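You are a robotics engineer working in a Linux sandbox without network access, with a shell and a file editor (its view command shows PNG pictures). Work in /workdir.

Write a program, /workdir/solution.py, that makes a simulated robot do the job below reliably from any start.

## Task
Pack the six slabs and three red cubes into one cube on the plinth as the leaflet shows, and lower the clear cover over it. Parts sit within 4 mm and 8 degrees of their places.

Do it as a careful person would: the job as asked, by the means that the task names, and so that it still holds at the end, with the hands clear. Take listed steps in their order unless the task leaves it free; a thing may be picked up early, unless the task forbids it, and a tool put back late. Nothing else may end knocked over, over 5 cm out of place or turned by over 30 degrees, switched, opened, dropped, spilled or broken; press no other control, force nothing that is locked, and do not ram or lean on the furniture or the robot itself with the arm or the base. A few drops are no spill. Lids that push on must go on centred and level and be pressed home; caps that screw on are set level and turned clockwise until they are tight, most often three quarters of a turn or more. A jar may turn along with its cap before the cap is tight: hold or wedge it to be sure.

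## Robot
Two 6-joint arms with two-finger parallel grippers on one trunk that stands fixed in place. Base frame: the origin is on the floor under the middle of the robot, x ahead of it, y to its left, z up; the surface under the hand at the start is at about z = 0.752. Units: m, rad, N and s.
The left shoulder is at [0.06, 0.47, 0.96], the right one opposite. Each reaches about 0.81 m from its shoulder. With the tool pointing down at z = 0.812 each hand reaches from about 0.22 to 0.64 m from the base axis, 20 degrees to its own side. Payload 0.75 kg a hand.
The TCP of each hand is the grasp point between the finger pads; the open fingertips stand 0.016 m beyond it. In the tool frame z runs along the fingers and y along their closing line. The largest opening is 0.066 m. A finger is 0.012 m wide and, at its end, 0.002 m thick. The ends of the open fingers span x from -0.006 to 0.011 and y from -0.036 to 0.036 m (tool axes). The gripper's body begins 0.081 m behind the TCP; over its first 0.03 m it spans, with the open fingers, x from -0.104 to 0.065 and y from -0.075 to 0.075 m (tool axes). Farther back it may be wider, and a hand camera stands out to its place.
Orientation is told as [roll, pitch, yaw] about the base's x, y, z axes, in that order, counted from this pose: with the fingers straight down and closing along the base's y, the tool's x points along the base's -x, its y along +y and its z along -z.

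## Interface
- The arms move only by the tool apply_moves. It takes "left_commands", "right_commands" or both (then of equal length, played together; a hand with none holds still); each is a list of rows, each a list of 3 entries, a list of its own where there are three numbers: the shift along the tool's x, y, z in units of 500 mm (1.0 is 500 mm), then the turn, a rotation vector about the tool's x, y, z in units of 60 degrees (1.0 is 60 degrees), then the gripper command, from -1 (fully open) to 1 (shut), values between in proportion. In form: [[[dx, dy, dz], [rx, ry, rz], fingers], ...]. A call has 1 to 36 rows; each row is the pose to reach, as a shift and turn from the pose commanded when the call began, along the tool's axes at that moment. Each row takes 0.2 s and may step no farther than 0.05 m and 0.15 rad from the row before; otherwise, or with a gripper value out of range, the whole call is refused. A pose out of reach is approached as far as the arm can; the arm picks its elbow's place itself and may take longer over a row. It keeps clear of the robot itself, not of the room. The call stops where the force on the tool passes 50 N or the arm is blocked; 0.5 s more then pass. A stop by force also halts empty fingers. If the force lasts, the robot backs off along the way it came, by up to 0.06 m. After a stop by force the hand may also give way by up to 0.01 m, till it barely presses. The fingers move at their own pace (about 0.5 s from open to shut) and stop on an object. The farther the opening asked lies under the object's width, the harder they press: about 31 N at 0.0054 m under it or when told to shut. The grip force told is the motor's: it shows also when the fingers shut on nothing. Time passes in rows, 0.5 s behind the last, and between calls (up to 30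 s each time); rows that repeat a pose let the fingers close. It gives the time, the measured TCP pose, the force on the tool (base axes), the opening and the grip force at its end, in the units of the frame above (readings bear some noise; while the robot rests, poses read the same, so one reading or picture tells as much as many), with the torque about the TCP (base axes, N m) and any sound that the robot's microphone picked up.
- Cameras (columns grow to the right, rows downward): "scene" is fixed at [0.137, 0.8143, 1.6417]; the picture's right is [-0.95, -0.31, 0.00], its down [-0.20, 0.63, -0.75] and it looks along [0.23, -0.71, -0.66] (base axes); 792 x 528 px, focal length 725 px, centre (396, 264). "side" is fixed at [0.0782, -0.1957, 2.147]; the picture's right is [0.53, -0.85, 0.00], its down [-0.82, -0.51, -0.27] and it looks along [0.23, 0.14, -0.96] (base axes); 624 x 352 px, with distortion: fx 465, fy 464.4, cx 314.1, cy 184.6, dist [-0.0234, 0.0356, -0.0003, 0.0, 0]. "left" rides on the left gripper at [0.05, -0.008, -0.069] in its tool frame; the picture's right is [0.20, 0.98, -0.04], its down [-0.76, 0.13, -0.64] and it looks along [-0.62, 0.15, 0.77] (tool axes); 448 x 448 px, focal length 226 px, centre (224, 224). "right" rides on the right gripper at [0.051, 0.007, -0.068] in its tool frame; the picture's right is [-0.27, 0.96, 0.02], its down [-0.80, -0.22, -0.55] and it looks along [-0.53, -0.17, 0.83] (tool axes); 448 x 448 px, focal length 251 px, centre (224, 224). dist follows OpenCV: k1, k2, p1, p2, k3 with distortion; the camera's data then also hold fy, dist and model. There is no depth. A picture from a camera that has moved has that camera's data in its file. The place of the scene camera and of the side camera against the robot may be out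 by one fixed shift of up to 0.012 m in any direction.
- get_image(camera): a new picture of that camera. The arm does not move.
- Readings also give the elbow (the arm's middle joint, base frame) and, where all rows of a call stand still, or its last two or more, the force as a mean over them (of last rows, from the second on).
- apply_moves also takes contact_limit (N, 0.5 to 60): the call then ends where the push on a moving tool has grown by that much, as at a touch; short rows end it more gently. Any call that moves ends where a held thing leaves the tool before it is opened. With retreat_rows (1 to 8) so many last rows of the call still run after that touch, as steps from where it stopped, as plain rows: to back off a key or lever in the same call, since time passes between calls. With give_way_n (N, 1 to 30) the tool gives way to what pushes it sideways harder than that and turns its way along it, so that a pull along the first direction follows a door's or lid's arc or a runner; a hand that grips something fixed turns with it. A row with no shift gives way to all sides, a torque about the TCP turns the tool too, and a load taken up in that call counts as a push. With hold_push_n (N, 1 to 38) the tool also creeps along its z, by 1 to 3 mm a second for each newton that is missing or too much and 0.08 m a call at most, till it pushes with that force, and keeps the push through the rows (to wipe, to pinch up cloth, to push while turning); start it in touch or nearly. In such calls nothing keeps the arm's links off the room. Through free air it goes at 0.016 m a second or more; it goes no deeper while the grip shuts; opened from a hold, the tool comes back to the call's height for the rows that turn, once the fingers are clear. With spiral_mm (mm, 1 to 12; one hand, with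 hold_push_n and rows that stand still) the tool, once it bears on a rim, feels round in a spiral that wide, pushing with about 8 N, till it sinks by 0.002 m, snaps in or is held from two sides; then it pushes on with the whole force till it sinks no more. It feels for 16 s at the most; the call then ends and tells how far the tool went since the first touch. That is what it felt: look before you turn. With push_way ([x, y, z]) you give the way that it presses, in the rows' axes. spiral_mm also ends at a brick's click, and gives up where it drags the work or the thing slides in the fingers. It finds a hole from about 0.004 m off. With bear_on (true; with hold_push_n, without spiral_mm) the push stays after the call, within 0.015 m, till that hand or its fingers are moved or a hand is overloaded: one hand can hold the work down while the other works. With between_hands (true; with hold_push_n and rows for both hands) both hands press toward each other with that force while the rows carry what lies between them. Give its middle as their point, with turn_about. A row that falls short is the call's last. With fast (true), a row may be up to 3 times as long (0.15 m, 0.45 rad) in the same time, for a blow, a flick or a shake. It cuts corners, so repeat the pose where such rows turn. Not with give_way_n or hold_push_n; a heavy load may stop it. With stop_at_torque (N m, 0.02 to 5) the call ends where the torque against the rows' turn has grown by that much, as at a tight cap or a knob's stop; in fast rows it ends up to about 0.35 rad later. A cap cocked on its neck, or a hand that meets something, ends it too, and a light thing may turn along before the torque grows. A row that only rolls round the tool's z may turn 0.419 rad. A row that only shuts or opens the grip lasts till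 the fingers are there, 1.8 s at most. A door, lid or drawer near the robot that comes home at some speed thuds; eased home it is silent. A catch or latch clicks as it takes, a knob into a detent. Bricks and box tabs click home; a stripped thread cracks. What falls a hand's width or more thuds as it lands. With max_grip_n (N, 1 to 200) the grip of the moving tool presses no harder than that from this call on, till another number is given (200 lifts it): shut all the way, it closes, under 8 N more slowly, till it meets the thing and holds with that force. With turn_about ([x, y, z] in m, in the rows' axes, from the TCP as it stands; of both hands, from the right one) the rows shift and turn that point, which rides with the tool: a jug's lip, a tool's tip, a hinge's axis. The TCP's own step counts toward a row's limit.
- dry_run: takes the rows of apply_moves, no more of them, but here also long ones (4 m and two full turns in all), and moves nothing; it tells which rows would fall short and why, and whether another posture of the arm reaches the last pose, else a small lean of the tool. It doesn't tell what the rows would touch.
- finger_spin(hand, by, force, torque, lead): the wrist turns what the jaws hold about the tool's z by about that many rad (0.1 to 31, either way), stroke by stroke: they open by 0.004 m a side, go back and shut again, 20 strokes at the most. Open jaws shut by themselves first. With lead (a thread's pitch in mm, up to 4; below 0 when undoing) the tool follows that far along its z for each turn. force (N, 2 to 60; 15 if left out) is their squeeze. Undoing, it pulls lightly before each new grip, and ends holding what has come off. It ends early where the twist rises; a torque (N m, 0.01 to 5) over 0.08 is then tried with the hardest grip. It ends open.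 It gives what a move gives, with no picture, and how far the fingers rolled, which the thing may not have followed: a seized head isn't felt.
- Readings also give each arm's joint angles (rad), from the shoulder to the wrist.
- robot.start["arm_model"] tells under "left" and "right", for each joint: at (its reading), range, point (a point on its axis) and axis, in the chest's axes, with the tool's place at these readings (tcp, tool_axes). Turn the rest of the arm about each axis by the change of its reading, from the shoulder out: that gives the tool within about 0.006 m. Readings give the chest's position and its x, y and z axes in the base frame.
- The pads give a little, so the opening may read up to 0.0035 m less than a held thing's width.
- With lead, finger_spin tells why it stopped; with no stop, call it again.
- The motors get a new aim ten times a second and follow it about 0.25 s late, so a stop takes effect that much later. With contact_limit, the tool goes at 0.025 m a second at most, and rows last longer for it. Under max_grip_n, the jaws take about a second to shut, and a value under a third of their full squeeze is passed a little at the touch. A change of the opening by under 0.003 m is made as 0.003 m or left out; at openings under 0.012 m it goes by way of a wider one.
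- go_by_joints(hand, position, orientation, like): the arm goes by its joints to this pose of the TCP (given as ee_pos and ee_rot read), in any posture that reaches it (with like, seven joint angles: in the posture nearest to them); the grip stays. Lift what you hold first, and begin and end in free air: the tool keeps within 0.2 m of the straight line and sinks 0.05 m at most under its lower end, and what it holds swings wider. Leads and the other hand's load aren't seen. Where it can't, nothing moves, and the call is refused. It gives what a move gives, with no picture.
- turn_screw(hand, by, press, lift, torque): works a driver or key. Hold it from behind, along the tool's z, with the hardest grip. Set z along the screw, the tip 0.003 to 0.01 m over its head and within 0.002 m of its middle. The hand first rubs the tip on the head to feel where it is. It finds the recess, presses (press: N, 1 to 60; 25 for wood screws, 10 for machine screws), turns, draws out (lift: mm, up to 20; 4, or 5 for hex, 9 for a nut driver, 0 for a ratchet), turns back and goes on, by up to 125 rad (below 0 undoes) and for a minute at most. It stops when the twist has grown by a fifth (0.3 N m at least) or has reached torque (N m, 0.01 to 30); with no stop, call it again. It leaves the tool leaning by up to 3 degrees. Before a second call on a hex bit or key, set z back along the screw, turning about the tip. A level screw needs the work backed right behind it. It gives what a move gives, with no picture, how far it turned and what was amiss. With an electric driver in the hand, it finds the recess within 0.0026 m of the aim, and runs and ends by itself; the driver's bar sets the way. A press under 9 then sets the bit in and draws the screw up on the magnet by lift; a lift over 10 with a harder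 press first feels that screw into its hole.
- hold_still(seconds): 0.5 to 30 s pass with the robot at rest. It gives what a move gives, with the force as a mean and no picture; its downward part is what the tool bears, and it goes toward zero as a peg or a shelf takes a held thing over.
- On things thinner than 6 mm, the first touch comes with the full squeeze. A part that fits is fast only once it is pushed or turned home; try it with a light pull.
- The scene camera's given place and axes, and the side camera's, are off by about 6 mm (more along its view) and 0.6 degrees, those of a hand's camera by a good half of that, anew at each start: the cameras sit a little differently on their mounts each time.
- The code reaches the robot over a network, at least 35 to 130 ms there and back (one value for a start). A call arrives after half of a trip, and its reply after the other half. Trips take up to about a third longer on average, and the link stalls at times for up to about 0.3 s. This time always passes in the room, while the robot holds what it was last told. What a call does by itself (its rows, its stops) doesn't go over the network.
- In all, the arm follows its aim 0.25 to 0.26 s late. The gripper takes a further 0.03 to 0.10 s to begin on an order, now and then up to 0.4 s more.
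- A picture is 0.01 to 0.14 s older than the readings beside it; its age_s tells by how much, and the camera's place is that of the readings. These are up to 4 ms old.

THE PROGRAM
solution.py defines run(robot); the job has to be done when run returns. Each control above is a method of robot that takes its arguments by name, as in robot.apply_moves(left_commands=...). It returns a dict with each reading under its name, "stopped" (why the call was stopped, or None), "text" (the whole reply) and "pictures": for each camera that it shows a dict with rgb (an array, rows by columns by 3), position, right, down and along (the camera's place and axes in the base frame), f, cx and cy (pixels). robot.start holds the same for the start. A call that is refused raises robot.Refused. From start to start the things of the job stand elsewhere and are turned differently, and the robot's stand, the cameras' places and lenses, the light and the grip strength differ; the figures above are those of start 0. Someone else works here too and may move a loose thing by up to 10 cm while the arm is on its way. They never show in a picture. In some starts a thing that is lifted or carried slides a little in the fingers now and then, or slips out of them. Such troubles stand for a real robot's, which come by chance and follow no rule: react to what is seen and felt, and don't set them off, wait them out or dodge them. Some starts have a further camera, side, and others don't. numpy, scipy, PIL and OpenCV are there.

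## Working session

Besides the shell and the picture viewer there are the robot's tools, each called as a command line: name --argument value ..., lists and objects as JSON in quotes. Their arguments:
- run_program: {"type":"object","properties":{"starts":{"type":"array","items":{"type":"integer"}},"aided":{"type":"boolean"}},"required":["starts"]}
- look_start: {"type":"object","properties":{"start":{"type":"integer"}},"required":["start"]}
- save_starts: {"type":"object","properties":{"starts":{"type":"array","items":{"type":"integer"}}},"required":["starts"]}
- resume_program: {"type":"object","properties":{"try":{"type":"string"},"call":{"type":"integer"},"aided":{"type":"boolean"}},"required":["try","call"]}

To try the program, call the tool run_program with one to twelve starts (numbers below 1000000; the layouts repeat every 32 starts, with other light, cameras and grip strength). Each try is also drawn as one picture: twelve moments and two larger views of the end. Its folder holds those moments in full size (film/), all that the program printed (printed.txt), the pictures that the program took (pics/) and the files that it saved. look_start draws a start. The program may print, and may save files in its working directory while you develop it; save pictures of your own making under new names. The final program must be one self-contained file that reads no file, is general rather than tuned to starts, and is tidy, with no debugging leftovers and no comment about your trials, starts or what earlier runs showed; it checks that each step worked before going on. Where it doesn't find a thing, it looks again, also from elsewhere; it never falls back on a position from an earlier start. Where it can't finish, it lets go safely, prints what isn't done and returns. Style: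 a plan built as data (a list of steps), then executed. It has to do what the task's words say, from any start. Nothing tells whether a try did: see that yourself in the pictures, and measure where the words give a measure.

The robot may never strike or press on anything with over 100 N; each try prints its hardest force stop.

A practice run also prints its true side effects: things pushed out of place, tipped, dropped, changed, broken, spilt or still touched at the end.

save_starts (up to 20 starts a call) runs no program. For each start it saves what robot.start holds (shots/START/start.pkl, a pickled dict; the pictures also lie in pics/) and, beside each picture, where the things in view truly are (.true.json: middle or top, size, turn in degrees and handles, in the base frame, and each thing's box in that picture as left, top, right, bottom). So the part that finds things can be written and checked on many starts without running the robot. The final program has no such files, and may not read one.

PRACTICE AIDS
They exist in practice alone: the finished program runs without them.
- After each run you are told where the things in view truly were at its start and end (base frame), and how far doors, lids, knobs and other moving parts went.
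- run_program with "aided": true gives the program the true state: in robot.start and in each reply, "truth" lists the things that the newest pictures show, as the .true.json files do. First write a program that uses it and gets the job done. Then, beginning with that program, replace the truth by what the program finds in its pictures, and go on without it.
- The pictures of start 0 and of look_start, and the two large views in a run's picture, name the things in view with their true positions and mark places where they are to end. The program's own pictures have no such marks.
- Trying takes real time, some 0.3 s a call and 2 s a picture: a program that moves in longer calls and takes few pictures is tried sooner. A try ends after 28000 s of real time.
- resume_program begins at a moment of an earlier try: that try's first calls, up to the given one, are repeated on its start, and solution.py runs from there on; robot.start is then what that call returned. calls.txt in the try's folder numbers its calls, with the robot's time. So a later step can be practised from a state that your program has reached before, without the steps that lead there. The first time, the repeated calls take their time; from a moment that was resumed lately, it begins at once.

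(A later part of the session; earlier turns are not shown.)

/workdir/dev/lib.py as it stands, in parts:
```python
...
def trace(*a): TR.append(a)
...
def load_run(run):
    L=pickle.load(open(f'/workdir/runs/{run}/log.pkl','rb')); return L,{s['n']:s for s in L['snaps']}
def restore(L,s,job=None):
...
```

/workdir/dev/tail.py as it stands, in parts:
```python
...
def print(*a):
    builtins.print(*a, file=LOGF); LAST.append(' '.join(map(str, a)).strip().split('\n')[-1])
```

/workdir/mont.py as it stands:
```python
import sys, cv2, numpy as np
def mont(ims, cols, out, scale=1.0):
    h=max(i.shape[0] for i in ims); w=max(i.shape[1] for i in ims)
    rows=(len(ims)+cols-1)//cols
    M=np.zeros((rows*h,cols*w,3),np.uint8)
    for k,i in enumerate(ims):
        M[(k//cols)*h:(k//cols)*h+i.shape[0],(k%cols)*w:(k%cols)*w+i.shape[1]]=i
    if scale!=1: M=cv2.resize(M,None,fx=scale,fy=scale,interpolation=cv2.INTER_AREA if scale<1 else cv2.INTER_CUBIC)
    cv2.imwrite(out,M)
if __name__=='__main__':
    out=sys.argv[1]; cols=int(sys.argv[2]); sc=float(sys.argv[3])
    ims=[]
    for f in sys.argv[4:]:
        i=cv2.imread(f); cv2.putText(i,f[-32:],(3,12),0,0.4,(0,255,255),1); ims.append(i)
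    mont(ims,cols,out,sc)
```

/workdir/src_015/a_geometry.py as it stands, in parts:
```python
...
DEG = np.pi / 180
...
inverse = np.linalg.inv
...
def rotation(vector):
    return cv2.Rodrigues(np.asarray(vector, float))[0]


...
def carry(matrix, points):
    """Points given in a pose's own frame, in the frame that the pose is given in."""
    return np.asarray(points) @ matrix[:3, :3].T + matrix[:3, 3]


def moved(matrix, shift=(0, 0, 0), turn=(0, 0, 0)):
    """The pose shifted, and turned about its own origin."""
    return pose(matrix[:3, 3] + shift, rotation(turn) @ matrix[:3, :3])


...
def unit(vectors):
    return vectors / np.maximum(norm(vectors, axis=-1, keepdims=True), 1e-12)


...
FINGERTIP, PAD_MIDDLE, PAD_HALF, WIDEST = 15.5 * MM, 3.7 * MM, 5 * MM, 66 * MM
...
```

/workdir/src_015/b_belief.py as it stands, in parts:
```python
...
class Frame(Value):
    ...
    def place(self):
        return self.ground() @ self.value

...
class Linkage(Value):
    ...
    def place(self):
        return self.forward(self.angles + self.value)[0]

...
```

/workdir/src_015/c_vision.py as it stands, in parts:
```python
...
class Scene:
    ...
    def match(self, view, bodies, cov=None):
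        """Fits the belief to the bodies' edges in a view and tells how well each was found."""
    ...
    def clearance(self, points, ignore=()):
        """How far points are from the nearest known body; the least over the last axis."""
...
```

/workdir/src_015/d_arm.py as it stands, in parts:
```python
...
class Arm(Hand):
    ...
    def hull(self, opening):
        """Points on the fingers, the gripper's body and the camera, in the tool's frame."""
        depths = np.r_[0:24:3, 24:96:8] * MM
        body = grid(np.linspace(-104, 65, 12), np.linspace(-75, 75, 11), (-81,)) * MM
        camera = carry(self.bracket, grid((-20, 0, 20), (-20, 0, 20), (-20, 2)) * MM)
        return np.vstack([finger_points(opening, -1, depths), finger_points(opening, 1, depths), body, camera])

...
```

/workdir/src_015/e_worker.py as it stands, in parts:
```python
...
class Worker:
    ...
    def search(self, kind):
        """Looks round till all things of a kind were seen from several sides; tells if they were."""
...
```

```bash
cd /workdir && cat src/d_arm.py; cat dev/ed.py; cat dev/lib.py; cat dev/tail.py; cat dev/ends.sh; ls dev
```

```text
# -------------------------------------------------------------------------------------- arms

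class Arm(Hand):
    """Moves a hand to true poses, allowing for the friction and the sag of its joints."""

    # How far each joint rests from its command after turning backward and forward (rad); for the
    # shoulder, per metre that the wrist stands out.
    LAG = np.array([(1.5, 90, 15, 3.3, 3.5, 3.5), (-2, 11, -1, -2.1, -4.5, -3.2)]) * 1e-3
    SAG = 3.5 * MM  # so far the hand may hang below its aim

    def __init__(self, robot, belief, side):
        super().__init__(belief, robot.start, side)
        self.robot, self.sign = robot, 1 if side == "left" else -1
        self.command, self.forward = self.linkage.angles, np.ones(6, int)
        self.grip, self.rest = -1.0, pose((0.3, 0.43 * self.sign, TABLE_GUESS + 0.24), FINGERS_DOWN)
        self.shoulder, elbow, wrist = self.linkage.points[[1, 2, 4]]
        self.length = norm(elbow - self.shoulder) + norm(wrist - elbow)
        self.wrist = carry(inverse(self.linkage.tcp), wrist)

    def stretch(self, goal):
        """How much of the arm's length a pose takes."""
        return norm(carry(goal, self.wrist) - self.shoulder) / self.length

    def drawn_in(self, goal):
        """The pose, shifted level toward the shoulder if that is needed to reach it."""
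        arm = carry(goal, self.wrist) - self.shoulder
        allowed = np.sqrt((0.99 * self.length) ** 2 - arm[2] ** 2)
        return moved(goal, arm * (X + Y) * min(0, allowed / norm(arm[:2]) - 1))

    def solve(self, goal, near=None):
        """The joint readings at which the tool truly has this pose, or None."""
        linkage = self.linkage
        if near is None:
            near = linkage.zero.copy()
            a, b = (carry(tool, self.wrist) - self.shoulder for tool in (linkage.tcp, goal))
            near[0] += (np.arctan2(b[1], b[0]) - np.arctan2(a[1], a[0])) * linkage.axes[0, 2]
            rest = inverse(linkage.forward(near)[0]) @ goal
            roll = np.arctan2(rest[1, 0] - rest[0, 1], rest[0, 0] + rest[1, 1])
            near[5] = (near[5] + roll * (linkage.axes[5] @ linkage.tcp[:3, 2]) + np.pi) % (2 * np.pi) - np.pi
        angles = linkage.backward(goal @ inverse(self.tool.value), near + linkage.value)
        return None if angles is None else angles - linkage.value

    def reaches(self, goal):
        """Whether a pose is well inside the arm's range, with the wrist well bent."""
        angles = self.solve(goal) if self.stretch(goal) < 0.98 else None
        low, high = self.linkage.limits.T + np.outer((1, -1), (0.2, 0.05, 0.2, 0.2, 0.2, 0.2))
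        return angles is not None and angles[4] > 0.6 and all((low < angles) & (angles < high))

    def hull(self, opening):
        """Points on the fingers, the gripper's body and the camera, in the tool's frame."""
        depths = np.r_[0:24:3, 24:96:8] * MM
        body = grid(np.linspace(-104, 65, 12), np.linspace(-75, 75, 11), (-81,)) * MM
        camera = carry(self.bracket, grid((-20, 0, 20), (-20, 0, 20), (-20, 2)) * MM)
        return np.vstack([finger_points(opening, -1, depths), finger_points(opening, 1, depths), body, camera])

    def take(self, reading):
        self.opening = reading[self.side + "_grip_width"]
        self.follow(self.told(reading), np.array(reading[self.side + "_joint angles"])[Linkage.JOINTS])
        return reading["stopped"]

    def go_by_joints(self, told, **options):
        """Goes to a pose as the readings tell it. After this the command is known exactly."""
        rolls = Rotation.from_matrix(told[:3, :3] @ FINGERS_DOWN).as_euler("xyz")
        self.take(self.robot.go_by_joints(hand=self.side, position=told[:3, 3].tolist(),
                                          orientation=rolls.tolist(), **options))
        self.command = self.linkage.backward(told, self.linkage.angles)

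    def settle(self):
        """Commands the present pose anew: a stop, or a row that falls short, shifts the robot's own command."""
        command = self.linkage.angles - self.LAG[self.forward, range(6)] * self.loads(self.linkage.angles)
        self.go_by_joints(self.linkage.forward(command)[0], like=np.insert(command, 2, 0).tolist())

    def loads(self, angles):
        arm = carry(self.linkage.forward(angles)[0], self.wrist) - self.shoulder
        return np.array([1, norm(arm[:2]), 1, 1, 1, 1])

    def send(self, commands, **options):
        """Plays joint commands, one to a row."""
        for first in range(0, len(commands), 21):
            part, back = commands[first:first + 21], inverse(self.linkage.forward(self.command)[0])
            steps = [twist(np.eye(4), back @ self.linkage.forward(angles)[0]) for angles in part]
            rows = [[(step[:3] / 0.5).tolist(), (step[3:] / (60 * DEG)).tolist(), self.grip] for step in steps]
            stopped = self.take(self.robot.apply_moves(**{self.side + "_commands": rows}, **options))
            self.command = part[-1]
            trace("sent", self)
            if stopped:
                trace("stopped", stopped)
                self.settle()
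                raise (Parting if "left the tool" in stopped else Setback)(stopped)

    def run(self, path):
        """Leads the joints along a path. Where one turns back, its friction is taken up first."""
        commands, last = [self.command], self.linkage.angles
        for angles in path:
            forward = np.where(abs(angles - last) > 3e-4, angles > last, self.forward)
            lags = self.LAG[forward, range(6)] * self.loads(angles)
            for aim in [last - lags] * any(forward[1:3] != self.forward[1:3]) + [angles - lags]:
                step = twist(*(self.linkage.forward(end)[0] for end in (commands[-1], aim)))
                rows = int(max(norm(step[:3]) / 0.045, norm(step[3:]) / 0.14, *abs(aim - commands[-1]) / 0.3)) + 1
                commands += list(np.linspace(commands[-1], aim, rows + 1)[1:])
            self.forward, last = forward, angles
        trace("aim", self, "run", last)
        self.send(commands[1:])

    def trim(self, point, shift):
        """Shifts a point of the tool a little, by the joints that slip most evenly."""
        screws = self.linkage.forward(self.linkage.angles)[1]
        slopes, ease = screws[:3] + np.cross(screws[3:].T, point).T, np.array([0.7, 0, 0, 0.5, 1, 0])
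        turns = np.eye(6)[1] * (shift[2] + 0.5 * MM) / slopes[2, 1] * (not -1.2 * MM < shift[2] < self.SAG)
        turns += ease * (np.linalg.pinv(slopes[:2] * ease) @ (shift - slopes @ turns)[:2])
        forward = np.where(abs(turns) > 8e-4, turns > 0, self.forward)
        play = (self.LAG[self.forward, range(6)] - self.LAG[forward, range(6)]) * self.loads(self.linkage.angles)
        self.forward = forward
        trace("aim", self, "trim", self.linkage.angles + turns)
        self.send([self.command + 0.8 * (turns + play)])

    def sink(self, depth):
        """Lets the shoulder down, so that the hand comes to bear lightly on what is under it."""
        turn = np.eye(6)[1] * depth / self.loads(self.linkage.angles)[1]
        self.send([self.command + turn / 2, self.command + turn])

    def line(self, goal, start, step):
        """Joint angles along the straight way from a posture to a pose."""
        end = self.solve(goal)
        if end is None or end[4] < 0.35:
            raise Setback(f"the {self.side} arm does not reach there")
        a, b = (self.linkage.forward(angles)[0] for angles in (start, end))
        turn = max(norm(twist(a, b)[3:]), abs(end[5] - start[5]) - abs(end[0] - start[0]))
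        path = []
        for share in np.linspace(0, 1, int(max(norm(b[:3, 3] - a[:3, 3]) / step, turn / 0.12)) + 2)[1:]:
            near = start + share * (end - start)
            between = pose(a[:3, 3] + share * (b - a)[:3, 3], self.linkage.forward(near)[0][:3, :3])
            angles = self.linkage.backward(between, near) if self.stretch(between) < 0.99 else None
            path.append(near if angles is None else angles)
        return path

    def move(self, *goals, step=25 * MM):
        """Goes straight from pose to pose. An open hand has no load to lose, so it goes on after a parting."""
        for tries_left in range(8, -1, -1):
            path = [self.linkage.angles]
            for goal in goals:
                path += self.line(self.drawn_in(goal), path[-1], step)
            try:
                return self.run(path[1:])
            except Parting:
                if self.grip == 1 or not tries_left:
                    raise

    def set_opening(self, opening, **options):
        self.grip = float(np.clip(1 - 2 * opening / WIDEST, -1, 1))
        self.send([self.command] * 2, **options)


def sub(path, old, new):
    path='/workdir/'+path; s=open(path).read(); assert s.count(old)==1, (path, s.count(old), old); open(path,'w').write(s.replace(old,new))
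def cut(path,a,b,new):
    path='/workdir/'+path; s=open(path).read(); i=s.index(a); j=s.index(b,i); open(path,'w').write(s[:i]+new+s[j:])
G,B,V,A,W,J=['src/'+n+'.py' for n in 'a_geometry b_belief c_vision d_arm e_worker f_job'.split()]
import sys,glob,time,pickle,os
sys.path.insert(0,'/workdir'); sys.path.insert(0,'/workdir/exp')
TR=[]
def trace(*a): TR.append(a)
for _f in sorted(glob.glob('/workdir/'+os.environ.get('SRC','src')+'/*.py')): exec(compile(open(_f).read(),_f,'exec'))
from mont import mont
np.set_printoptions(suppress=True,linewidth=220,precision=3)
COL=dict(red=(0,0,255),green=(0,255,0),blue=(255,128,0),cream=(255,0,255),board=(255,255,0),plinth=(0,255,255),cover=(255,255,255),fingers=(0,128,255))
def draw(scene,view,text='',z=2,bodies=None):
    im=cv2.resize(np.uint8(255*(view.colours[...,::-1]/255)**.75),None,fx=z,fy=z,interpolation=cv2.INTER_CUBIC)
    B=scene.known() if bodies is None else bodies
    if B:
        S,_=scene.sample(view,B)
        if len(S.points):
            m,su,_=view.measure(S,2.5)
            for u,o,ok in zip(view.project(S.points),S.owner,(su>.5)&(abs(m)<1.5)):
                cv2.circle(im,tuple(np.int32(((u+.5)*z-.5).round()).tolist()),1,(0,255,0) if ok else (255,0,255),-1)
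    cv2.putText(im,text,(3,16),0,.55,(0,255,255),1)
    return im
class Dummy:
    Refused=RuntimeError
    def __init__(s,start): s.start=start
def load_run(run):
    L=pickle.load(open(f'/workdir/runs/{run}/log.pkl','rb')); return L,{s['n']:s for s in L['snaps']}
def restore(L,s,job=None):
    job=job or Job(Dummy(L['start'])); it=job.belief.items
    job.belief.restore(s['state'])
    for i,p in zip(it,s['parents']):
        if p is not None: i.parent=it[p]
    for b,(k,f) in zip(job.scene.bodies,s['bodies']): b.known=k; b.shape=FORMS[b.kind][f]
    job.scene.sought=s.get('sought')
    for b,l in zip(job.scene.bodies,s.get('free',s.get('level',[]))): b.freedom=(LOOSE,LEVEL,WEDGED)[int(l)]
    for a,(ang,o) in zip(job.arms,s['arms']): a.linkage.angles=ang; a.opening=o
    job.arm=[a for a in job.arms if a.side==s['arm']][0]
    job.held=next((b for b in job.scene.bodies if b.parent is job.arm.tool),None)
    return job
def picture(s): return dict(s['pic'],rgb=cv2.imdecode(s['png'],1))


# ======================= development wrapper (not part of the final program)
import pickle, traceback
np.set_printoptions(suppress=True, linewidth=200, precision=1)
DEV = dict(n=0, calls=0, snaps=[], truth={}, notes=[], job=None, moves=[])
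def f1(a, k=1e3): return '[' + ' '.join('%.1f' % v for v in np.ravel(a) * k) + ']'
def snapshot(w):
    it = w.belief.items
    return dict(state=w.belief.state(), parents=[it.index(i.parent) if getattr(i, 'parent', None) else None for i in it], arm=w.arm.side,
                bodies=[(b.known, [f is b.shape for f in FORMS[b.kind]].index(True)) for b in w.scene.bodies], sought=w.scene.sought, free=[[b.freedom is f for f in (LOOSE, LEVEL, WEDGED)].index(True) for b in w.scene.bodies],
                arms=[(a.linkage.angles, a.opening) for a in w.arms], truth=DEV.get('last'), call=DEV['calls'])
def overlay(scene, view, text):
    im = np.uint8(255 * (view.colours[..., ::-1] / 255) ** .75).copy()
    if scene.known():
        S, _ = scene.sample(view, scene.known())
        if len(S.points):
            m, su, _ = view.measure(S, 2.5)
            for u, ok in zip(view.project(S.points), (su > .5) & (abs(m) < 1.5)):
                cv2.circle(im, tuple(np.int32(u.round()).tolist()), 1, (0, 255, 0) if ok else (255, 0, 255), -1)
    cv2.putText(im, text, (3, 16), 0, .55, (0, 255, 255), 1)
    return im
def true_report(job):
    T = DEV.get('last')
    if not T: return
    pl = [t for t in T if 'plinth' in t['name']]
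    if not pl: return
    pl = pl[0]; P = job.plinth.place(); yaw = np.degrees(np.arctan2(P[1, 0], P[0, 0])); yaw += (pl['yaw'] - yaw + 45) % 90 - 45
    k = job.scene.size.value[0]; out = []
    for t in T:
        kind = 'cover' if 'cover' in t['name'] else t['name'].split()[0]
        d = (np.array(t['centre']) - pl['centre']) @ rotation(yaw * DEG * Z)
        if norm(d[:2]) < .06 and kind in ('red', 'green', 'blue', 'cream', 'cover'):
            i, e = min([(i, d - job.seat(p)[:3, 3]) for i, p in enumerate(LEAFLET) if p.colour == kind] or [(9, d - .0626 * k * Z)], key=lambda q: norm(q[1]))
            out.append((i, '%s%s y%.0f t%d' % (kind[0:2], f1(e), (t['yaw'] - yaw + 45) % 90 - 45, (t['tilt'] + 45) % 90 - 45)))
    print('  TRUE', f1(pl['centre'][:2]), ' '.join(o for _, o in sorted(out)))
def trace(kind, *a):
    if kind == 'picture':
        if DEV['n'] > 330: raise RuntimeError('dev cut')
        DEV['n'] += 1; DEV['notes'] = []; DEV['snaps'].append(dict(snapshot(a[0]), n=DEV['n'], pic={k: v for k, v in a[1].items() if k != 'rgb'}, png=cv2.imencode('.png', a[1]['rgb'])[1]))
    elif kind == 'track': DEV['notes'].append(' '.join('%s%d/%d' % (b.kind[:2], m.share * 10, m.found * 10) for b, m in zip(a[1], a[2]) if m.share))
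    elif kind == 'again':
        if not a[3] or a[2].found > a[3] + .08: DEV['notes'].append('AGAIN %s %.2f/%.2f>%.2f/%d' % (a[1].kind, a[2].share, a[3], a[2].found, a[2].edges))
    elif kind == 'find':
        if a[2].found > .75 and a[2].share > .5: DEV['notes'].append('F:%s%d/%d/%d' % (a[1].kind[:3], a[2].share * 10, a[2].found * 100, a[2].edges))
    elif kind == 'plausible': DEV['notes'].append('P%.1f,%.2f,%.0f' % (a[1], a[2], a[3] * 1e3))
    elif kind == 'best': DEV['best'] = a
    elif kind == 'aim': DEV['moves'].append(dict(side=a[0].side, kind=a[1], aim=a[2], q0=a[0].linkage.angles, c0=a[0].command, fw=a[0].forward, n=DEV['n'], held=bool(DEV['job'].held)))
    elif kind == 'sent':
        if DEV['moves'] and DEV['moves'][-1]['n'] == DEV['n']: DEV['moves'][-1].update(q1=a[0].linkage.angles, c1=a[0].command, load=a[0].loads(a[0].command)[1])
    elif kind == 'looked':
        w = a[0]; print('   #%d c%d %s k%d' % (DEV['n'], DEV['calls'], w.arm.side[0], len(w.scene.known())), ' | '.join(dict.fromkeys(DEV['notes'])))
        DEV['snaps'][-1]['jpg'] = cv2.imencode('.jpg', overlay(w.scene, View(a[1], w.arm), str(DEV['n'])), [1, 92])[1]
    elif kind == 'steer':
        w = DEV['job']; print('      miss', f1(a[0]), f1(a[1], 1 / DEG), *(('held', f1(w.held.value[:3, 3]), f1(w.held.value[:2, 2], 1 / DEG)) if w.held else ()))
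    elif kind == 'grip' and not a[0]: print('  no grip')
    elif kind == 'grip':
        a = DEV['best']; g = a[1]; print('  grip', g.arm.side, g.body.kind, f1(g.body.place()[:3, 3]), 'lean %.0f %.0f' % (np.degrees(np.arccos(min(1, -a[2][2, 2]))), np.degrees(np.arcsin(a[3][2, 0]))), 'w', f1([g.width, g.opening]), 'cost %.1f' % a[4])
    elif kind == 'gripped': print('  gripped', f1([a[0].width, a[1]]))
    elif kind == 'calibrate': print('  calibrate', a[0].side, f1(sorted(r[0] for r in a[1]), 20), f1(twist(a[0].bracket, a[0].camera.value)))
    elif kind == 'weed': DEV['notes'] += ['WEED'] * (not a[0].known)
    elif kind == 'route': print('  route', f1(DEV['job'].plinth.place()[:2, 3]), *[f1(p[:2, 3]) for p in a[0]])
    elif kind == 'audit':
        j = a[0]; ms = [(p.colour, j.misfit(j.occupant(p, .012, 9), j.seat(p))) for p in LEAFLET if j.occupant(p, .012, 9)] + [('co', j.misfit(j.cover, j.cover_seat()))] * (j.cover in j.on_plinth())
        print('  SEEN', f1(j.plinth.place()[:2, 3]), ' '.join('%s%s y%.0f t%.0f' % (c[:2], f1(m[:3]), m[5] / DEG, norm(m[3:5]) / DEG) for c, m in ms)); true_report(j)
    elif kind == 'step':
        DEV['job'] = a[0]; print('STEP', a[1].name, 'call', DEV['calls'], 'k %.3f' % a[0].scene.size.value[0])
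    else: print('  ', kind, *a)
class Spy:
    def __init__(self, robot): self.robot = robot
    def __getattr__(self, name):
        f = getattr(self.robot, name)
        if name in ('start', 'Refused'): return f
        def call(**kw):
            DEV['calls'] += 1; r = f(**kw)
            if r.get('truth') and name == 'get_image': DEV['last'] = r['truth']
            if name != 'get_image' and 'short' in r['text']: print('   SHORT', [l for l in r['text'].split('\n') if 'short' in l])
            return r
        return call
real_run = run
def run(robot):
    try: real_run(Spy(robot))
    except Exception: print(traceback.format_exc())
    finally:
        st = {k: v for k, v in robot.start.items() if k != 'pictures'}; st['pictures'] = {c: {k: v for k, v in p.items() if k != 'rgb'} for c, p in robot.start['pictures'].items()}
        pickle.dump(dict(start=st, snaps=DEV['snaps'], moves=DEV['moves']), open('log.pkl', 'wb'))
        LOGF.close(); builtins.print('done', DEV['n'], LAST[-1][:150])
import builtins
LOGF = open('trace.txt', 'w'); LAST = ['']
def print(*a):
    builtins.print(*a, file=LOGF); LAST.append(' '.join(map(str, a)).strip().split('\n')[-1])
# ends.sh PREFIX : per run the setbacks and the last true state
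cd /workdir; for r in runs/$1_start*; do echo "$(basename $r) $(grep TRUE $r/trace.txt | tail -1 | python3 -c "
import re,sys,math
l=sys.stdin.read(); m=re.findall(r'([a-z]{2})\[(\S+) (\S+) (\S+)\] y(\S+) t(\S+)',l)
print(len(m),'worst part %.1f'%max(math.hypot(*map(float,a[1:4])) for a in m if a[0]!='co'),'cover',['%.1f'%math.hypot(*map(float,a[1:4])) for a in m if a[0]=='co'],'yaw',max(abs(int(a[4])) for a in m))") $(python3 dev/sum.py $(basename $r) | grep -e SETBACK -e 'Not done' | sed 's/SETBACK: //' | cut -c1-48 | tr '\n' ';')"; done
a_ctrl.py
a_read.py
all_survey.sh
brief.sh
build.sh
e1.py
ed.py
ends.sh
final.sh
lib.py
mv.py
seg.py
show.py
sum.py
t1.py
t2.py
t3.py
t_av.py
t_board.py
t_cal.py
t_cal2.py
t_col.py
t_cov.py
t_cz.py
t_ent.py
t_false.py
t_feas.py
t_held.py
t_lag.py
t_lag2.py
t_push.py
t_pushes.py
t_rej.py
t_rep.py
t_ret.py
t_rim.py
t_stats.py
t_stats2.py
t_survey.py
t_top.py
t_tz.py
t_wb.py
t_yaw.py
tail.py
tr.py
x_ctrl.py
```

```bash
cd /workdir; cat dev/t_pushes.py; cat dev/t_av.py; cat dev/t_ret.py
```

```text
from lib import *
import re
def state(T):
    p=[t for t in T if 'plinth' in t['name']]
    if not p: return None
    p=p[0]; R=rotation(p['yaw']*DEG*Z); c=np.array(p['centre'])
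    parts=[t for t in T if t['name'].split()[0] in HUES and ('slab' in t['name'] or t['name']=='red cube') and norm((t['centre']-c)[:2])<.06]
    up=[t for t in parts if t['centre'][2]-c[2]>.0495]; cov=[t for t in T if 'cover' in t['name']]
    if len(up)!=4 or not cov: return None
    d=np.array([(t['centre']-c)@R for t in up]); k=p['size'][0]/.11; u=.012*k
    return c,p['yaw'],R,(d-np.round(d/u)*u).mean(0),(cov[0]['centre']-c)@R
for run in sys.argv[1:]:
    L,S=load_run(run); n=0; ev=[]
    for l in open(f'../runs/{run}/trace.txt'):
        m=re.match(r'\s+#(\d+)',l)
        if m: n=int(m[1])
        if 'shove' in l and ' cover ' in l: ev.append([n,l.split()[1],0,None,np.array(list(map(float,re.search(r'\[(.*?)\]',l)[1].split())))])
        if ev and ev[-1][3] is None:
            if 'stopped stopped' in l: ev[-1][2]+=1
            if 'SEEN' in l: ev[-1][3]=n
    for a,side,stops,b,sh in ev:
        if b is None: continue
        s0=next((s for s in (state(S[i]['truth'] or []) for i in (a,a-1,a+1,a-2)) if s),None); s1=next((s for s in (state(S[i]['truth'] or []) for i in (b,b-1,b-2)) if s),None)
        if not s0 or not s1: continue
        j=restore(L,S[b-3]); T=j.arm.tool.place(); ang=abs((np.degrees(heading_of(T[:3,1]))-s0[1]+45)%90-45)
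        mv=s1[0]-s0[0]; f=unit(sh*(X+Y)); fl=f@s0[2]; sd=np.cross(Z,fl)
        tip=carry(inverse(j.plinth.place())@T,FINGERTIP*Z)[2]-j.plinth.half()[2]
        print(run[2:],'#%d'%a,side[0],'corner' if ang>25 else 'side  ','stops',stops,'tip %.0f'%(tip*1e3),'want %.0f got %.0f/%.0f'%(norm(sh),mv@f*1e3,mv@np.cross(Z,f)*1e3),'yaw %+.0f'%((s1[1]-s0[1]+180)%360-180),'parts %.1f -> %.1f (side %.1f)'%(s0[3]@fl*1e3,s1[3]@fl*1e3,s1[3]@sd*1e3),'cover %.1f/%.1f'%(s1[4]@fl*1e3,s1[4]@sd*1e3))
from lib import *
for run,n in (('015_start42',286),('015_start42',298),('015_start77',225),('015_start77',233)):
    L,S=load_run(run); j=restore(L,S[n]); b=j.cover; P=resting(b); print(run,n,P[:3,3],np.degrees(heading_of(P[:3,0])),j.floor(), j.misfit(b,j.cover_seat())*1e3)
    for arm in j.arms:
        best={}
        for hold,ahead,op,cost in pushes(b,.012,0):
            d=P[:3,:3]@ahead
            if d[0]<.2 or abs(ahead[0]*ahead[1])>.1: continue
            r=P@moved(hold,-.01*ahead); t=P@hold
            best.setdefault(round(np.degrees(heading_of(d))),[]).append('%.0f:%d/%.0f/%.0f'%(np.degrees(np.arccos(-r[2,2])),arm.reaches(r),j.room(arm,r,op,[])*1e3,j.room(arm,t,op,[b])*1e3))
        print(arm.side,best)
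from lib import *
class Stop(Exception): pass
def use(a): raise Stop
for run,ns in (('014_start43',(201,207,211)),('014_start41',(203,208,212,216)),('014_start44',(233,239,243)),('014_start45',(211,215,219,223))):
    L,S=load_run(run); o=restore(L,S[14]).plinth.place()
    for n in ns:
        j=restore(L,S[n]); j.origin=o; j.use=use; j.search=lambda k:1; TR.clear(); t=time.time()
        try: j.return_plinth()
        except Stop: print(run,n,*TR[-1],'%.1fs'%(time.time()-t))
        except Setback as e: print(run,n,e)
```

```bash
cd /workdir/dev && OPENBLAS_NUM_THREADS=1 python3 t_pushes.py $(cd ../runs; ls -d 014_start* 015_start*) 2>&1 | cut -c1-150; cd ..; for r in runs/014_start* runs/015_start*; do echo $(basename $r) $(grep -m1 route $r/trace.txt); done
```

```text
4_start32 #236 r side   stops 0 tip 12 want 60 got 57/-5 yaw +0 parts 0.9 -> 0.9 (side 0.0) cover 3.0/-1.0
4_start32 #242 r side   stops 0 tip 10 want 42 got 33/-7 yaw +5 parts 0.9 -> 1.1 (side -0.2) cover 2.7/-1.7
4_start34 #204 r side   stops 0 tip 9 want 31 got 22/0 yaw +0 parts -0.2 -> 0.8 (side 0.2) cover 2.9/0.6
4_start37 #218 r side   stops 0 tip 11 want 60 got 46/1 yaw +0 parts -0.5 -> 1.2 (side -0.0) cover 3.1/-0.3
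4_start37 #222 r side   stops 0 tip 8 want 60 got 52/-0 yaw +0 parts 1.2 -> 0.5 (side 0.8) cover 2.0/0.4
4_start37 #226 r side   stops 0 tip 9 want 36 got 26/-1 yaw +0 parts 0.6 -> 0.9 (side 0.1) cover 3.1/-0.5
4_start38 #174 l corner stops 0 tip 10 want 60 got 52/-1 yaw +0 parts 1.0 -> 1.3 (side -0.9) cover 3.9/-1.2
4_start38 #178 l corner stops 0 tip 11 want 52 got 48/-1 yaw +2 parts 1.2 -> 1.2 (side -0.1) cover 3.6/-0.2
4_start39 #218 r side   stops 0 tip 12 want 60 got 38/10 yaw +1 parts -0.1 -> 0.5 (side 0.5) cover 3.1/0.7
4_start39 #222 r side   stops 0 tip 9 want 54 got 34/12 yaw +1 parts 0.5 -> 0.7 (side 0.2) cover 3.0/-0.1
4_start39 #226 r side   stops 0 tip 8 want 25 got 4/3 yaw +0 parts 0.7 -> 0.4 (side 0.3) cover 2.9/0.7
4_start40 #208 r side   stops 0 tip 12 want 60 got 55/4 yaw +1 parts -0.9 -> 0.3 (side -1.4) cover 2.3/-2.8
4_start40 #212 r side   stops 0 tip 8 want 60 got 55/8 yaw +1 parts 0.5 -> 0.7 (side -1.2) cover 2.3/-1.6
4_start40 #217 r side   stops 0 tip 20 want 20 got 16/3 yaw +0 parts 0.8 -> 1.5 (side -0.9) cover 3.8/-1.9
4_start40 #221 r side   stops 0 tip 8 want 25 got 21/4 yaw +0 parts 1.5 -> 0.6 (side -0.7) cover 2.4/-1.5
4_start41 #203 r corner stops 0 tip 12 want 60 got 48/4 yaw +2 parts 0.6 -> 3.7 (side -0.3) cover 3.4/-1.3
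4_start41 #208 r side   stops 0 tip 13 want 60 got 48/17 yaw -8 parts 3.7 -> 1.9 (side -1.4) cover 4.0/-1.5
4_start41 #213 r side   stops 0 tip 9 want 43 got 21/13 yaw -9 parts 2.2 -> 2.2 (side -1.2) cover 3.5/-0.8
4_start41 #217 l corner stops 1 tip 11 want 25 got 23/-2 yaw +0 parts 2.3 -> 1.2 (side -0.1) cover 3.5/-0.7
4_start43 #201 r corner stops 1 tip 10 want 60 got 55/3 yaw +0 parts 0.8 -> 1.5 (side -0.1) cover -0.2/-1.4
4_start43 #205 r side   stops 0 tip 7 want 60 got 44/-1 yaw +21 parts 1.2 -> 0.8 (side -0.1) cover 2.4/-1.8
4_start43 #212 r side   stops 0 tip 11 want 60 got 53/5 yaw +0 parts 0.8 -> 1.4 (side 0.6) cover 2.9/-0.7
4_start44 #234 r side   stops 0 tip 11 want 47 got 16/12 yaw -8 parts 0.3 -> 1.5 (side -0.7) cover 2.8/0.1
4_start44 #238 r side   stops 0 tip 7 want 30 got 3/4 yaw -3 parts 1.6 -> 2.4 (side -0.6) cover 2.8/0.5
4_start44 #244 l side   stops 0 tip 9 want 27 got 3/-3 yaw +2 parts 2.5 -> 2.1 (side 0.0) cover 3.1/-0.6
4_start44 #248 l side   stops 0 tip 10 want 27 got 5/-6 yaw +3 parts 2.1 -> 1.5 (side 1.4) cover 2.7/0.8
4_start44 #252 l side   stops 0 tip 10 want 25 got 7/7 yaw -6 parts 1.8 -> 1.9 (side -0.8) cover 3.6/-0.3
4_start45 #211 l side   stops 0 tip 23 want 20 got 14/-1 yaw +0 parts 1.5 -> 1.0 (side 1.0) cover 3.2/0.2
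4_start45 #215 r side   stops 0 tip 11 want 60 got 51/4 yaw +1 parts 1.3 -> 0.8 (side -0.7) cover 3.2/-1.7
4_start45 #219 r side   stops 0 tip 12 want 60 got 44/14 yaw -10 parts 0.8 -> 1.6 (side -1.1) cover 3.8/-1.9
4_start45 #224 r side   stops 0 tip 11 want 60 got 50/7 yaw +0 parts 1.6 -> 1.4 (side -0.6) cover 3.8/-1.9
4_start45 #228 l corner stops 1 tip 11 want 27 got 21/-5 yaw +0 parts 1.5 -> 0.8 (side 0.9) cover 0.9/2.7
5_start35 #203 r corner stops 0 tip 12 want 55 got 42/-3 yaw -3 parts 0.6 -> 1.3 (side 1.0) cover 4.3/1.3
5_start36 #187 r corner stops 1 tip 9 want 60 got 43/9 yaw +1 parts -0.9 -> 1.2 (side -2.4) cover -0.5/-3.1
5_start36 #192 r corner stops 1 tip 12 want 46 got 32/7 yaw -1 parts 1.4 -> 2.5 (side -1.8) cover 1.5/-1.7
5_start42 #285 l side   stops 0 tip 38 want 15 got 14/-4 yaw -2 parts 0.7 -> 1.2 (side -0.5) cover 2.8/-0.5
5_start42 #289 l side   stops 0 tip 38 want 15 got 11/-2 yaw +0 parts 1.2 -> 1.1 (side -1.0) cover 3.2/-1.6
5_start42 #293 l corner stops 0 tip 37 want 15 got 8/-3 yaw -1 parts 0.9 -> 0.2 (side -1.1) cover 1.6/-1.6
5_start42 #297 l side   stops 0 tip 38 want 15 got 8/-2 yaw +4 parts 0.4 -> 0.8 (side -0.8) cover 2.6/-1.1
5_start42 #301 l side   stops 0 tip 37 want 15 got 11/-5 yaw -1 parts 0.7 -> 0.3 (side -0.5) cover 1.6/-1.6
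5_start46 #171 r corner stops 0 tip 12 want 36 got 21/5 yaw +4 parts -0.5 -> -0.0 (side 2.6) cover 1.7/2.7
5_start47 #201 r corner stops 0 tip 11 want 60 got 0/0 yaw +0 parts -0.2 -> -0.2 (side -0.8) cover 208.8/-182.5
5_start47 #205 r side   stops 0 tip 9 want 60 got 0/0 yaw +0 parts -0.2 -> -0.2 (side -0.8) cover 213.3/-177.2
5_start47 #209 l corner stops 0 tip 21 want 20 got 101/47 yaw -2 parts 0.1 -> 2.0 (side -0.9) cover 4.1/0.6
5_start47 #213 l corner stops 0 tip 12 want 36 got 34/-4 yaw +1 parts 1.7 -> 1.4 (side -1.0) cover 4.3/-1.4
5_start66 #188 l corner stops 1 tip 10 want 34 got 21/4 yaw +3 parts -0.7 -> 0.9 (side -0.8) cover 2.2/0.6
5_start69 #190 l side   stops 0 tip 10 want 60 got 43/1 yaw -9 parts 0.2 -> 1.1 (side -0.4) cover 3.0/-2.0
5_start69 #194 l side   stops 0 tip 10 want 60 got 40/-6 yaw -19 parts 1.1 -> 0.6 (side 0.3) cover 1.6/1.2
5_start69 #198 r side   stops 0 tip 9 want 60 got 31/-15 yaw +13 parts 0.7 -> 1.2 (side -0.5) cover 3.0/0.1
5_start69 #202 r corner stops 1 tip 10 want 36 got 27/5 yaw +1 parts 1.0 -> 3.0 (side -1.0) cover 0.8/-1.2
5_start71 #256 r side   stops 0 tip 9 want 60 got 42/10 yaw +3 parts -1.9 -> 1.3 (side -0.7) cover 3.9/-1.4
5_start71 #262 r side   stops 0 tip 8 want 54 got 37/13 yaw +0 parts 1.3 -> 1.6 (side -0.5) cover 4.0/-2.0
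5_start75 #193 l corner stops 0 tip 7 want 57 got 42/3 yaw +7 parts -0.2 -> 2.6 (side -1.6) cover 3.1/0.4
5_start75 #197 l side   stops 0 tip 9 want 60 got 49/-6 yaw -5 parts 2.9 -> 1.8 (side 0.3) cover 3.3/1.5
5_start75 #201 l side   stops 0 tip 9 want 60 got 44/-13 yaw +5 parts 1.9 -> 1.3 (side 0.4) cover 2.6/1.0
5_start75 #205 r corner stops 1 tip 9 want 25 got 21/1 yaw -4 parts 1.4 -> 1.4 (side 0.5) cover 4.2/0.3
5_start77 #224 r side   stops 0 tip 23 want 20 got 0/0 yaw +0 parts 0.0 -> 0.0 (side 0.2) cover 277.4/-162.3
5_start77 #228 l side   stops 0 tip 12 want 60 got 0/0 yaw +0 parts 0.0 -> 0.0 (side 0.2) cover 278.8/-159.8
5_start77 #232 l side   stops 0 tip 37 want 15 got 0/0 yaw +0 parts 0.0 -> 0.0 (side 0.2) cover 296.6/-123.9
5_start77 #236 l side   stops 0 tip 10 want 60 got 97/18 yaw -46 parts 0.0 -> 1.0 (side -0.9) cover 2.7/0.9
5_start77 #240 l side   stops 0 tip 8 want 60 got 50/-6 yaw +4 parts -0.1 -> 1.5 (side -0.5) cover 4.0/0.5
5_start77 #244 r corner stops 1 tip 9 want 6 got 1/0 yaw +0 parts 1.4 -> 1.4 (side 0.3) cover 4.0/1.0
5_start77 #248 r corner stops 1 tip 10 want 6 got 2/1 yaw +0 parts 1.4 -> 1.4 (side 0.6) cover 4.0/1.0
5_start77 #252 r corner stops 1 tip 21 want 6 got 2/2 yaw +1 parts 1.4 -> 1.3 (side -0.0) cover 4.0/0.9
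5_start77 #256 r corner stops 1 tip 21 want 6 got 2/0 yaw +0 parts 1.3 -> 0.8 (side 0.7) cover 3.0/1.0
014_start32 route [479.2 -9.8] [341.2 20.2] [341.2 20.2]
014_start34 route [393.4 45.9] [333.4 27.9] [333.4 27.9]
014_start37 route [493.5 -53.2] [325.5 -11.2] [325.5 -11.2]
014_start38 route [458.0 63.7] [344.0 15.7] [344.0 15.7]
014_start39 route [462.5 20.5] [342.5 14.5] [342.5 14.5]
014_start40 route [535.1 -24.0] [343.1 18.0] [343.1 18.0]
014_start41 route [492.6 -41.8] [330.6 12.2] [330.6 12.2]
014_start43 route [513.2 95.5] [399.2 71.5] [345.2 17.5]
014_start44 route [407.7 -32.6] [341.7 15.4] [341.7 15.4]
014_start45 route [498.5 -53.0] [294.5 -23.0] [306.5 -5.0]
015_start33 route [482.1 -15.9] [344.1 20.1] [344.1 20.1]
015_start35 route [406.0 -41.8] [358.0 -11.8] [340.0 18.2]
015_start36 route [455.7 67.9] [341.7 19.9] [341.7 19.9]
015_start42 route [436.5 -15.7] [340.5 20.3] [340.5 20.3]
015_start46 route [404.7 26.0] [344.7 20.0] [344.7 20.0]
015_start47 route [519.5 14.1] [339.5 20.1] [339.5 20.1]
015_start66 route [393.1 46.0] [333.1 28.0] [333.1 28.0]
015_start69 route [493.7 -53.7] [325.7 -11.7] [325.7 -11.7]
015_start71 route [463.1 20.3] [343.1 20.3] [343.1 20.3]
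015_start75 route [512.6 96.3] [398.6 72.3] [344.6 18.3]
015_start76 route [408.0 -32.9] [342.0 15.1] [342.0 15.1]
015_start77 route [499.6 -52.6] [295.6 -22.6] [307.6 -4.6]
```

```bash
cd /workdir/dev && cat > t_map.py <<'EOF'
from lib import *
import re
def rect(t):
    R=rotation(t['yaw']*DEG*Z); h=np.array(t['size'])/2
    return (np.array([(-1,-1,0),(1,-1,0),(1,1,0),(-1,1,0)])*h)@R.T+t['centre']
def px(p): return np.int32(np.c_[200-p[:,1]*600,400-(p[:,0]-.1)*600])
ims=[]
for run in sys.argv[1:]:
    L,S=load_run(run); n=0; ev=[]
    for l in open(f'../runs/{run}/trace.txt'):
        m=re.match(r'\s+#(\d+)',l)
        if m: n=int(m[1])
        if 'shove' in l and ' cover ' in l: ev.append(n)
    im=np.full((400,400,3),255,np.uint8); first={}
    for i in sorted(S):
        for t in S[i]['truth'] or []:
            key=(t['name'],)+tuple(np.round(np.array(t['centre'][:2])*50))
            if 'plinth' in t['name']:
                if ev and i>=ev[0]: cv2.polylines(im,[px(rect(t))],1,(0,0,255))
                elif i<14: cv2.polylines(im,[px(rect(t))],1,(0,160,0))
            elif not any(k in t['name'] for k in ('slab','red cube','cover')) and 'size' in t and 'centre' in t: cv2.polylines(im,[px(rect(t))],1,(120,120,120))
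    cv2.putText(im,run,(3,16),0,.5,(0,0,0)); ims.append(im)
while len(ims)%4: ims.append(0*ims[0])
cv2.imwrite('../tmp/a.png',np.vstack([np.hstack(ims[i:i+4]) for i in range(0,len(ims),4)]))
EOF
OPENBLAS_NUM_THREADS=1 python3 t_map.py 014_start43 015_start69 015_start77 014_start44 014_start41 014_start45 015_start42 014_start39
```

```text
(no output)
```

View /workdir/tmp/a.png

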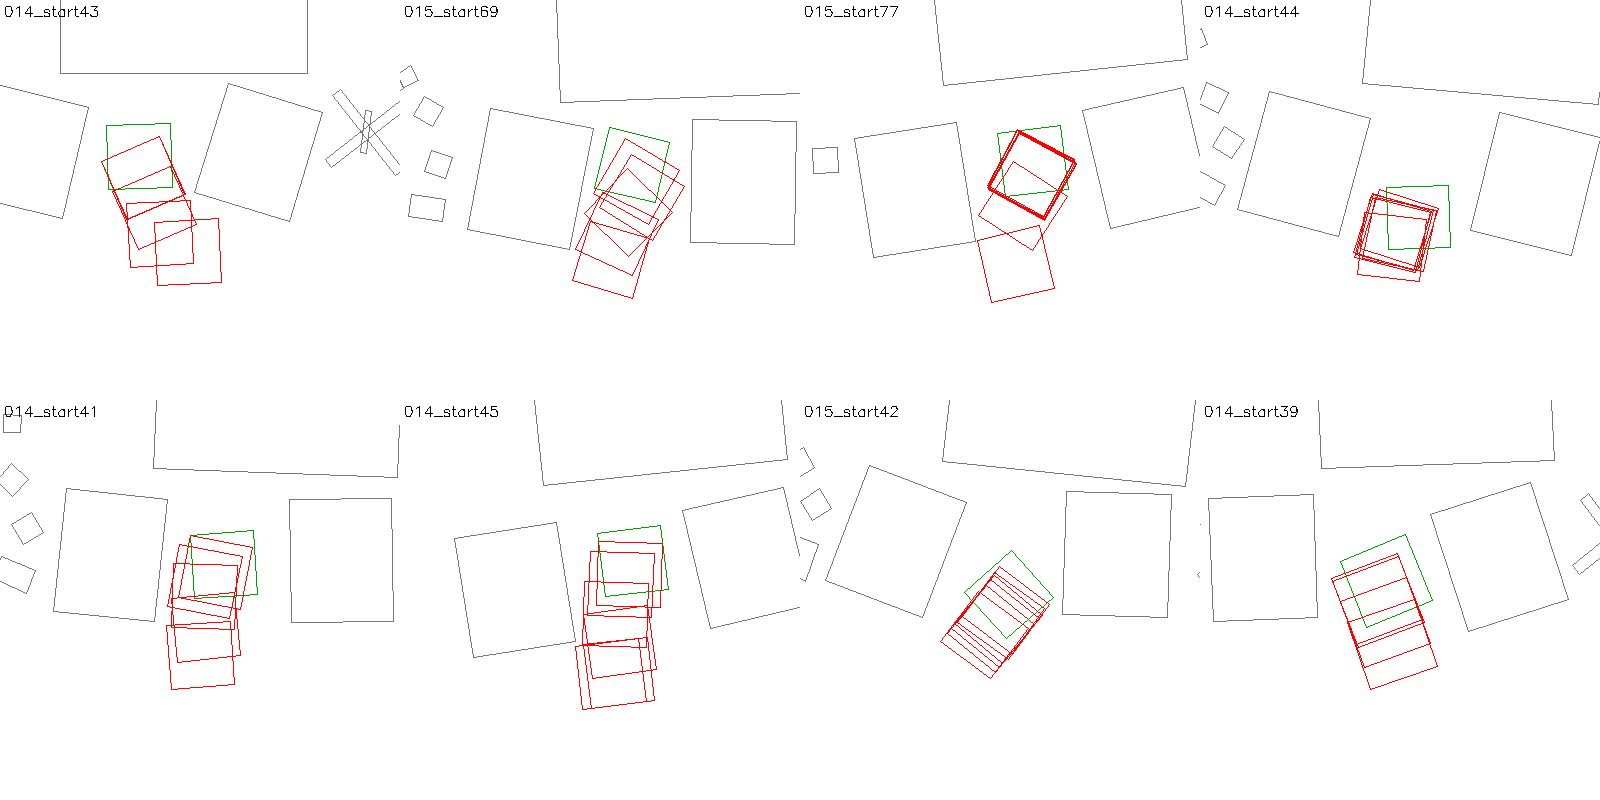

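```bash
cd /workdir/dev && cat > t_knob.py <<'EOF'
from lib import *
import re
for run in sys.argv[1:]:
    L,S=load_run(run); n=0; ev=[]
    for l in open(f'../runs/{run}/trace.txt'):
        m=re.match(r'\s+#(\d+)',l)
        if m: n=int(m[1])
        if 'shove' in l and ' cover ' in l: ev.append([n,None,l.strip()])
        if ev and ev[-1][1] is None and 'SEEN' in l: ev[-1][1]=n
    for a,b,l in ev:
        if b is None: continue
        j=restore(L,S[b-3]); T=j.arm.tool.place(); C=j.cover.place(); h=inverse(C)@T; tip=carry(h,FINGERTIP*Z); ah=-np.round(unit(tip*(X+Y))); ah=unit(ah)
        H=j.arm.hull(.064); out=[]
        for pts in (H[-18:],H[-150:-18]):
            out.append(j.scene.clearance(carry(C@moved(h,.012*ah),pts),[x for x in j.scene.bodies if x is not j.cover])*1e3)
        sh=np.array(list(map(float,re.search(r'\[(.*?)\]',l)[1].split())))@C[:3,:3]
        print(run,a,j.arm.side,'tip',tip*1e3,'cam',carry(h,j.arm.bracket[:3,3])*1e3,'cam/body room',np.round(out),'lateral want %.0f'%(sh@np.cross(Z,ah)), 'lat tip %.0f'%(tip@np.cross(Z,ah)*1e3),'k %.2f'%j.scene.size.value[0])
EOF
OPENBLAS_NUM_THREADS=1 python3 t_knob.py 014_start43 015_start69 015_start77 014_start44 014_start41 015_start75 | sed 's/\.[0-9][0-9][0-9]//g'
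```

```text
014_start43 201 right tip [-30 -31 -25] cam [  4 -20  74] cam/body room [10. 16.] lateral want 6 lat tip -0 k 0.97
014_start43 205 right tip [-57  -1 -29] cam [-44 -18  74] cam/body room [ 9. 26.] lateral want 13 lat tip -2 k 0.97
014_start43 212 right tip [-51  -0 -24] cam [-138   16   33] cam/body room [73. 31.] lateral want -10 lat tip -0 k 0.97
015_start69 190 left tip [ 57   3 -27.65 ] cam [30 -7 71] cam/body room [4. 3.] lateral want 1 lat tip -4 k 0.94
015_start69 194 left tip [ 57   6 -26] cam [36 -4 73] cam/body room [ 6. 14.] lateral want 8 lat tip -6 k 0.94
015_start69 198 right tip [ 58   4 -26] cam [57.58  13 71] cam/body room [15. 39.] lateral want 30 lat tip -5 k 0.94
015_start69 202 right tip [ 27  32 -25] cam [ 6 25.65  70] cam/body room [ 4. 22.] lateral want -3 lat tip -3 k 0.94
015_start77 224 right tip [ 58  -6 -13] cam [31  8 84] cam/body room [14. 15.] lateral want -7 lat tip 6 k 0.97
015_start77 228 left tip [ 51  -1 -25] cam [130  17  35] cam/body room [17. 16.] lateral want -18 lat tip 1 k 0.97
015_start77 232 left tip [64  4  4] cam [104  27  94] cam/body room [72. 36.] lateral want -2 lat tip -5 k 0.97
015_start77 236 left tip [ 58   4.72  -26] cam [ 46 -14  71] cam/body room [ 1. 24.] lateral want -4 lat tip -5 k 0.97
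015_start77 240 left tip [ 59   3 -27] cam [ 45 -11  71] cam/body room [ 0. 24.] lateral want 23 lat tip -3 k 0.97
015_start77 244 right tip [ 29  33 -26] cam [ 6.91  26 73.64 ] cam/body room [ 6. 20.] lateral want -2 lat tip -3 k 0.97
015_start77 248 right tip [ 27  32 -26] cam [ 6 24 73] cam/body room [ 6. 19.] lateral want -2 lat tip -4 k 0.97
015_start77 252 right tip [ 28  33 -16] cam [ 7 24 84.15 ] cam/body room [15. 29.] lateral want -2 lat tip -3 k 0.97
015_start77 256 right tip [ 28  33 -15] cam [ 7 24 84] cam/body room [16. 30.] lateral want -2 lat tip -3 k 0.97
014_start44 234 right tip [ 50   0 -25] cam [138  -8  30] cam/body room [25. 30.] lateral want -26 lat tip -1 k 0.95
014_start44 238 right tip [ 57  -0 -29] cam [34 10 71] cam/body room [ 7. 18.] lateral want -19 lat tip 1 k 0.95
014_start44 244 left tip [  0 -58 -26] cam [ -8 -36  71] cam/body room [ 3. 27.] lateral want 19 lat tip -1 k 0.95
014_start44 248 left tip [  1 -57 -26] cam [ -9.3   -34  71] cam/body room [ 3. 27.] lateral want 18 lat tip -2 k 0.95
014_start44 252 left tip [ 58   0 -25] cam [ 35 -11  72] cam/body room [ 3. 18.] lateral want -14 lat tip -0 k 0.95
014_start41 203 right tip [ 25 -25 -23] cam [ 76 -87  33] cam/body room [38. 23.] lateral want 26 lat tip 0 k 0.96
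014_start41 208 right tip [ 53   0 -23] cam [134  -5  31] cam/body room [64. 33.] lateral want -23 lat tip -0 k 0.96
014_start41 213 right tip [ 58   1 -26] cam [38  6.81  69] cam/body room [ 2. 26.] lateral want -22 lat tip -1 k 0.96
014_start41 217 left tip [ 25 -25 -24] cam [ 88.6   -79  29] cam/body room [40. 22.] lateral want 5 lat tip 0 k 0.96
015_start75 193 left tip [-32 -27 -29] cam [-30 -11  69] cam/body room [ 4. 14.] lateral want 9 lat tip 3 k 0.96
015_start75 197 left tip [-56   3 -27] cam [-35  12  70] cam/body room [ 5. 22.] lateral want 4 lat tip 4 k 0.96
015_start75 201 left tip [-58   4 -28] cam [-36  13  70.19 ] cam/body room [ 5. 24.] lateral want 14 lat tip 4 k 0.96
015_start75 205 right tip [-28 -24 -27] cam [-107  -65   30] cam/body room [49. 20.] lateral want -4 lat tip 2 k 0.96
```

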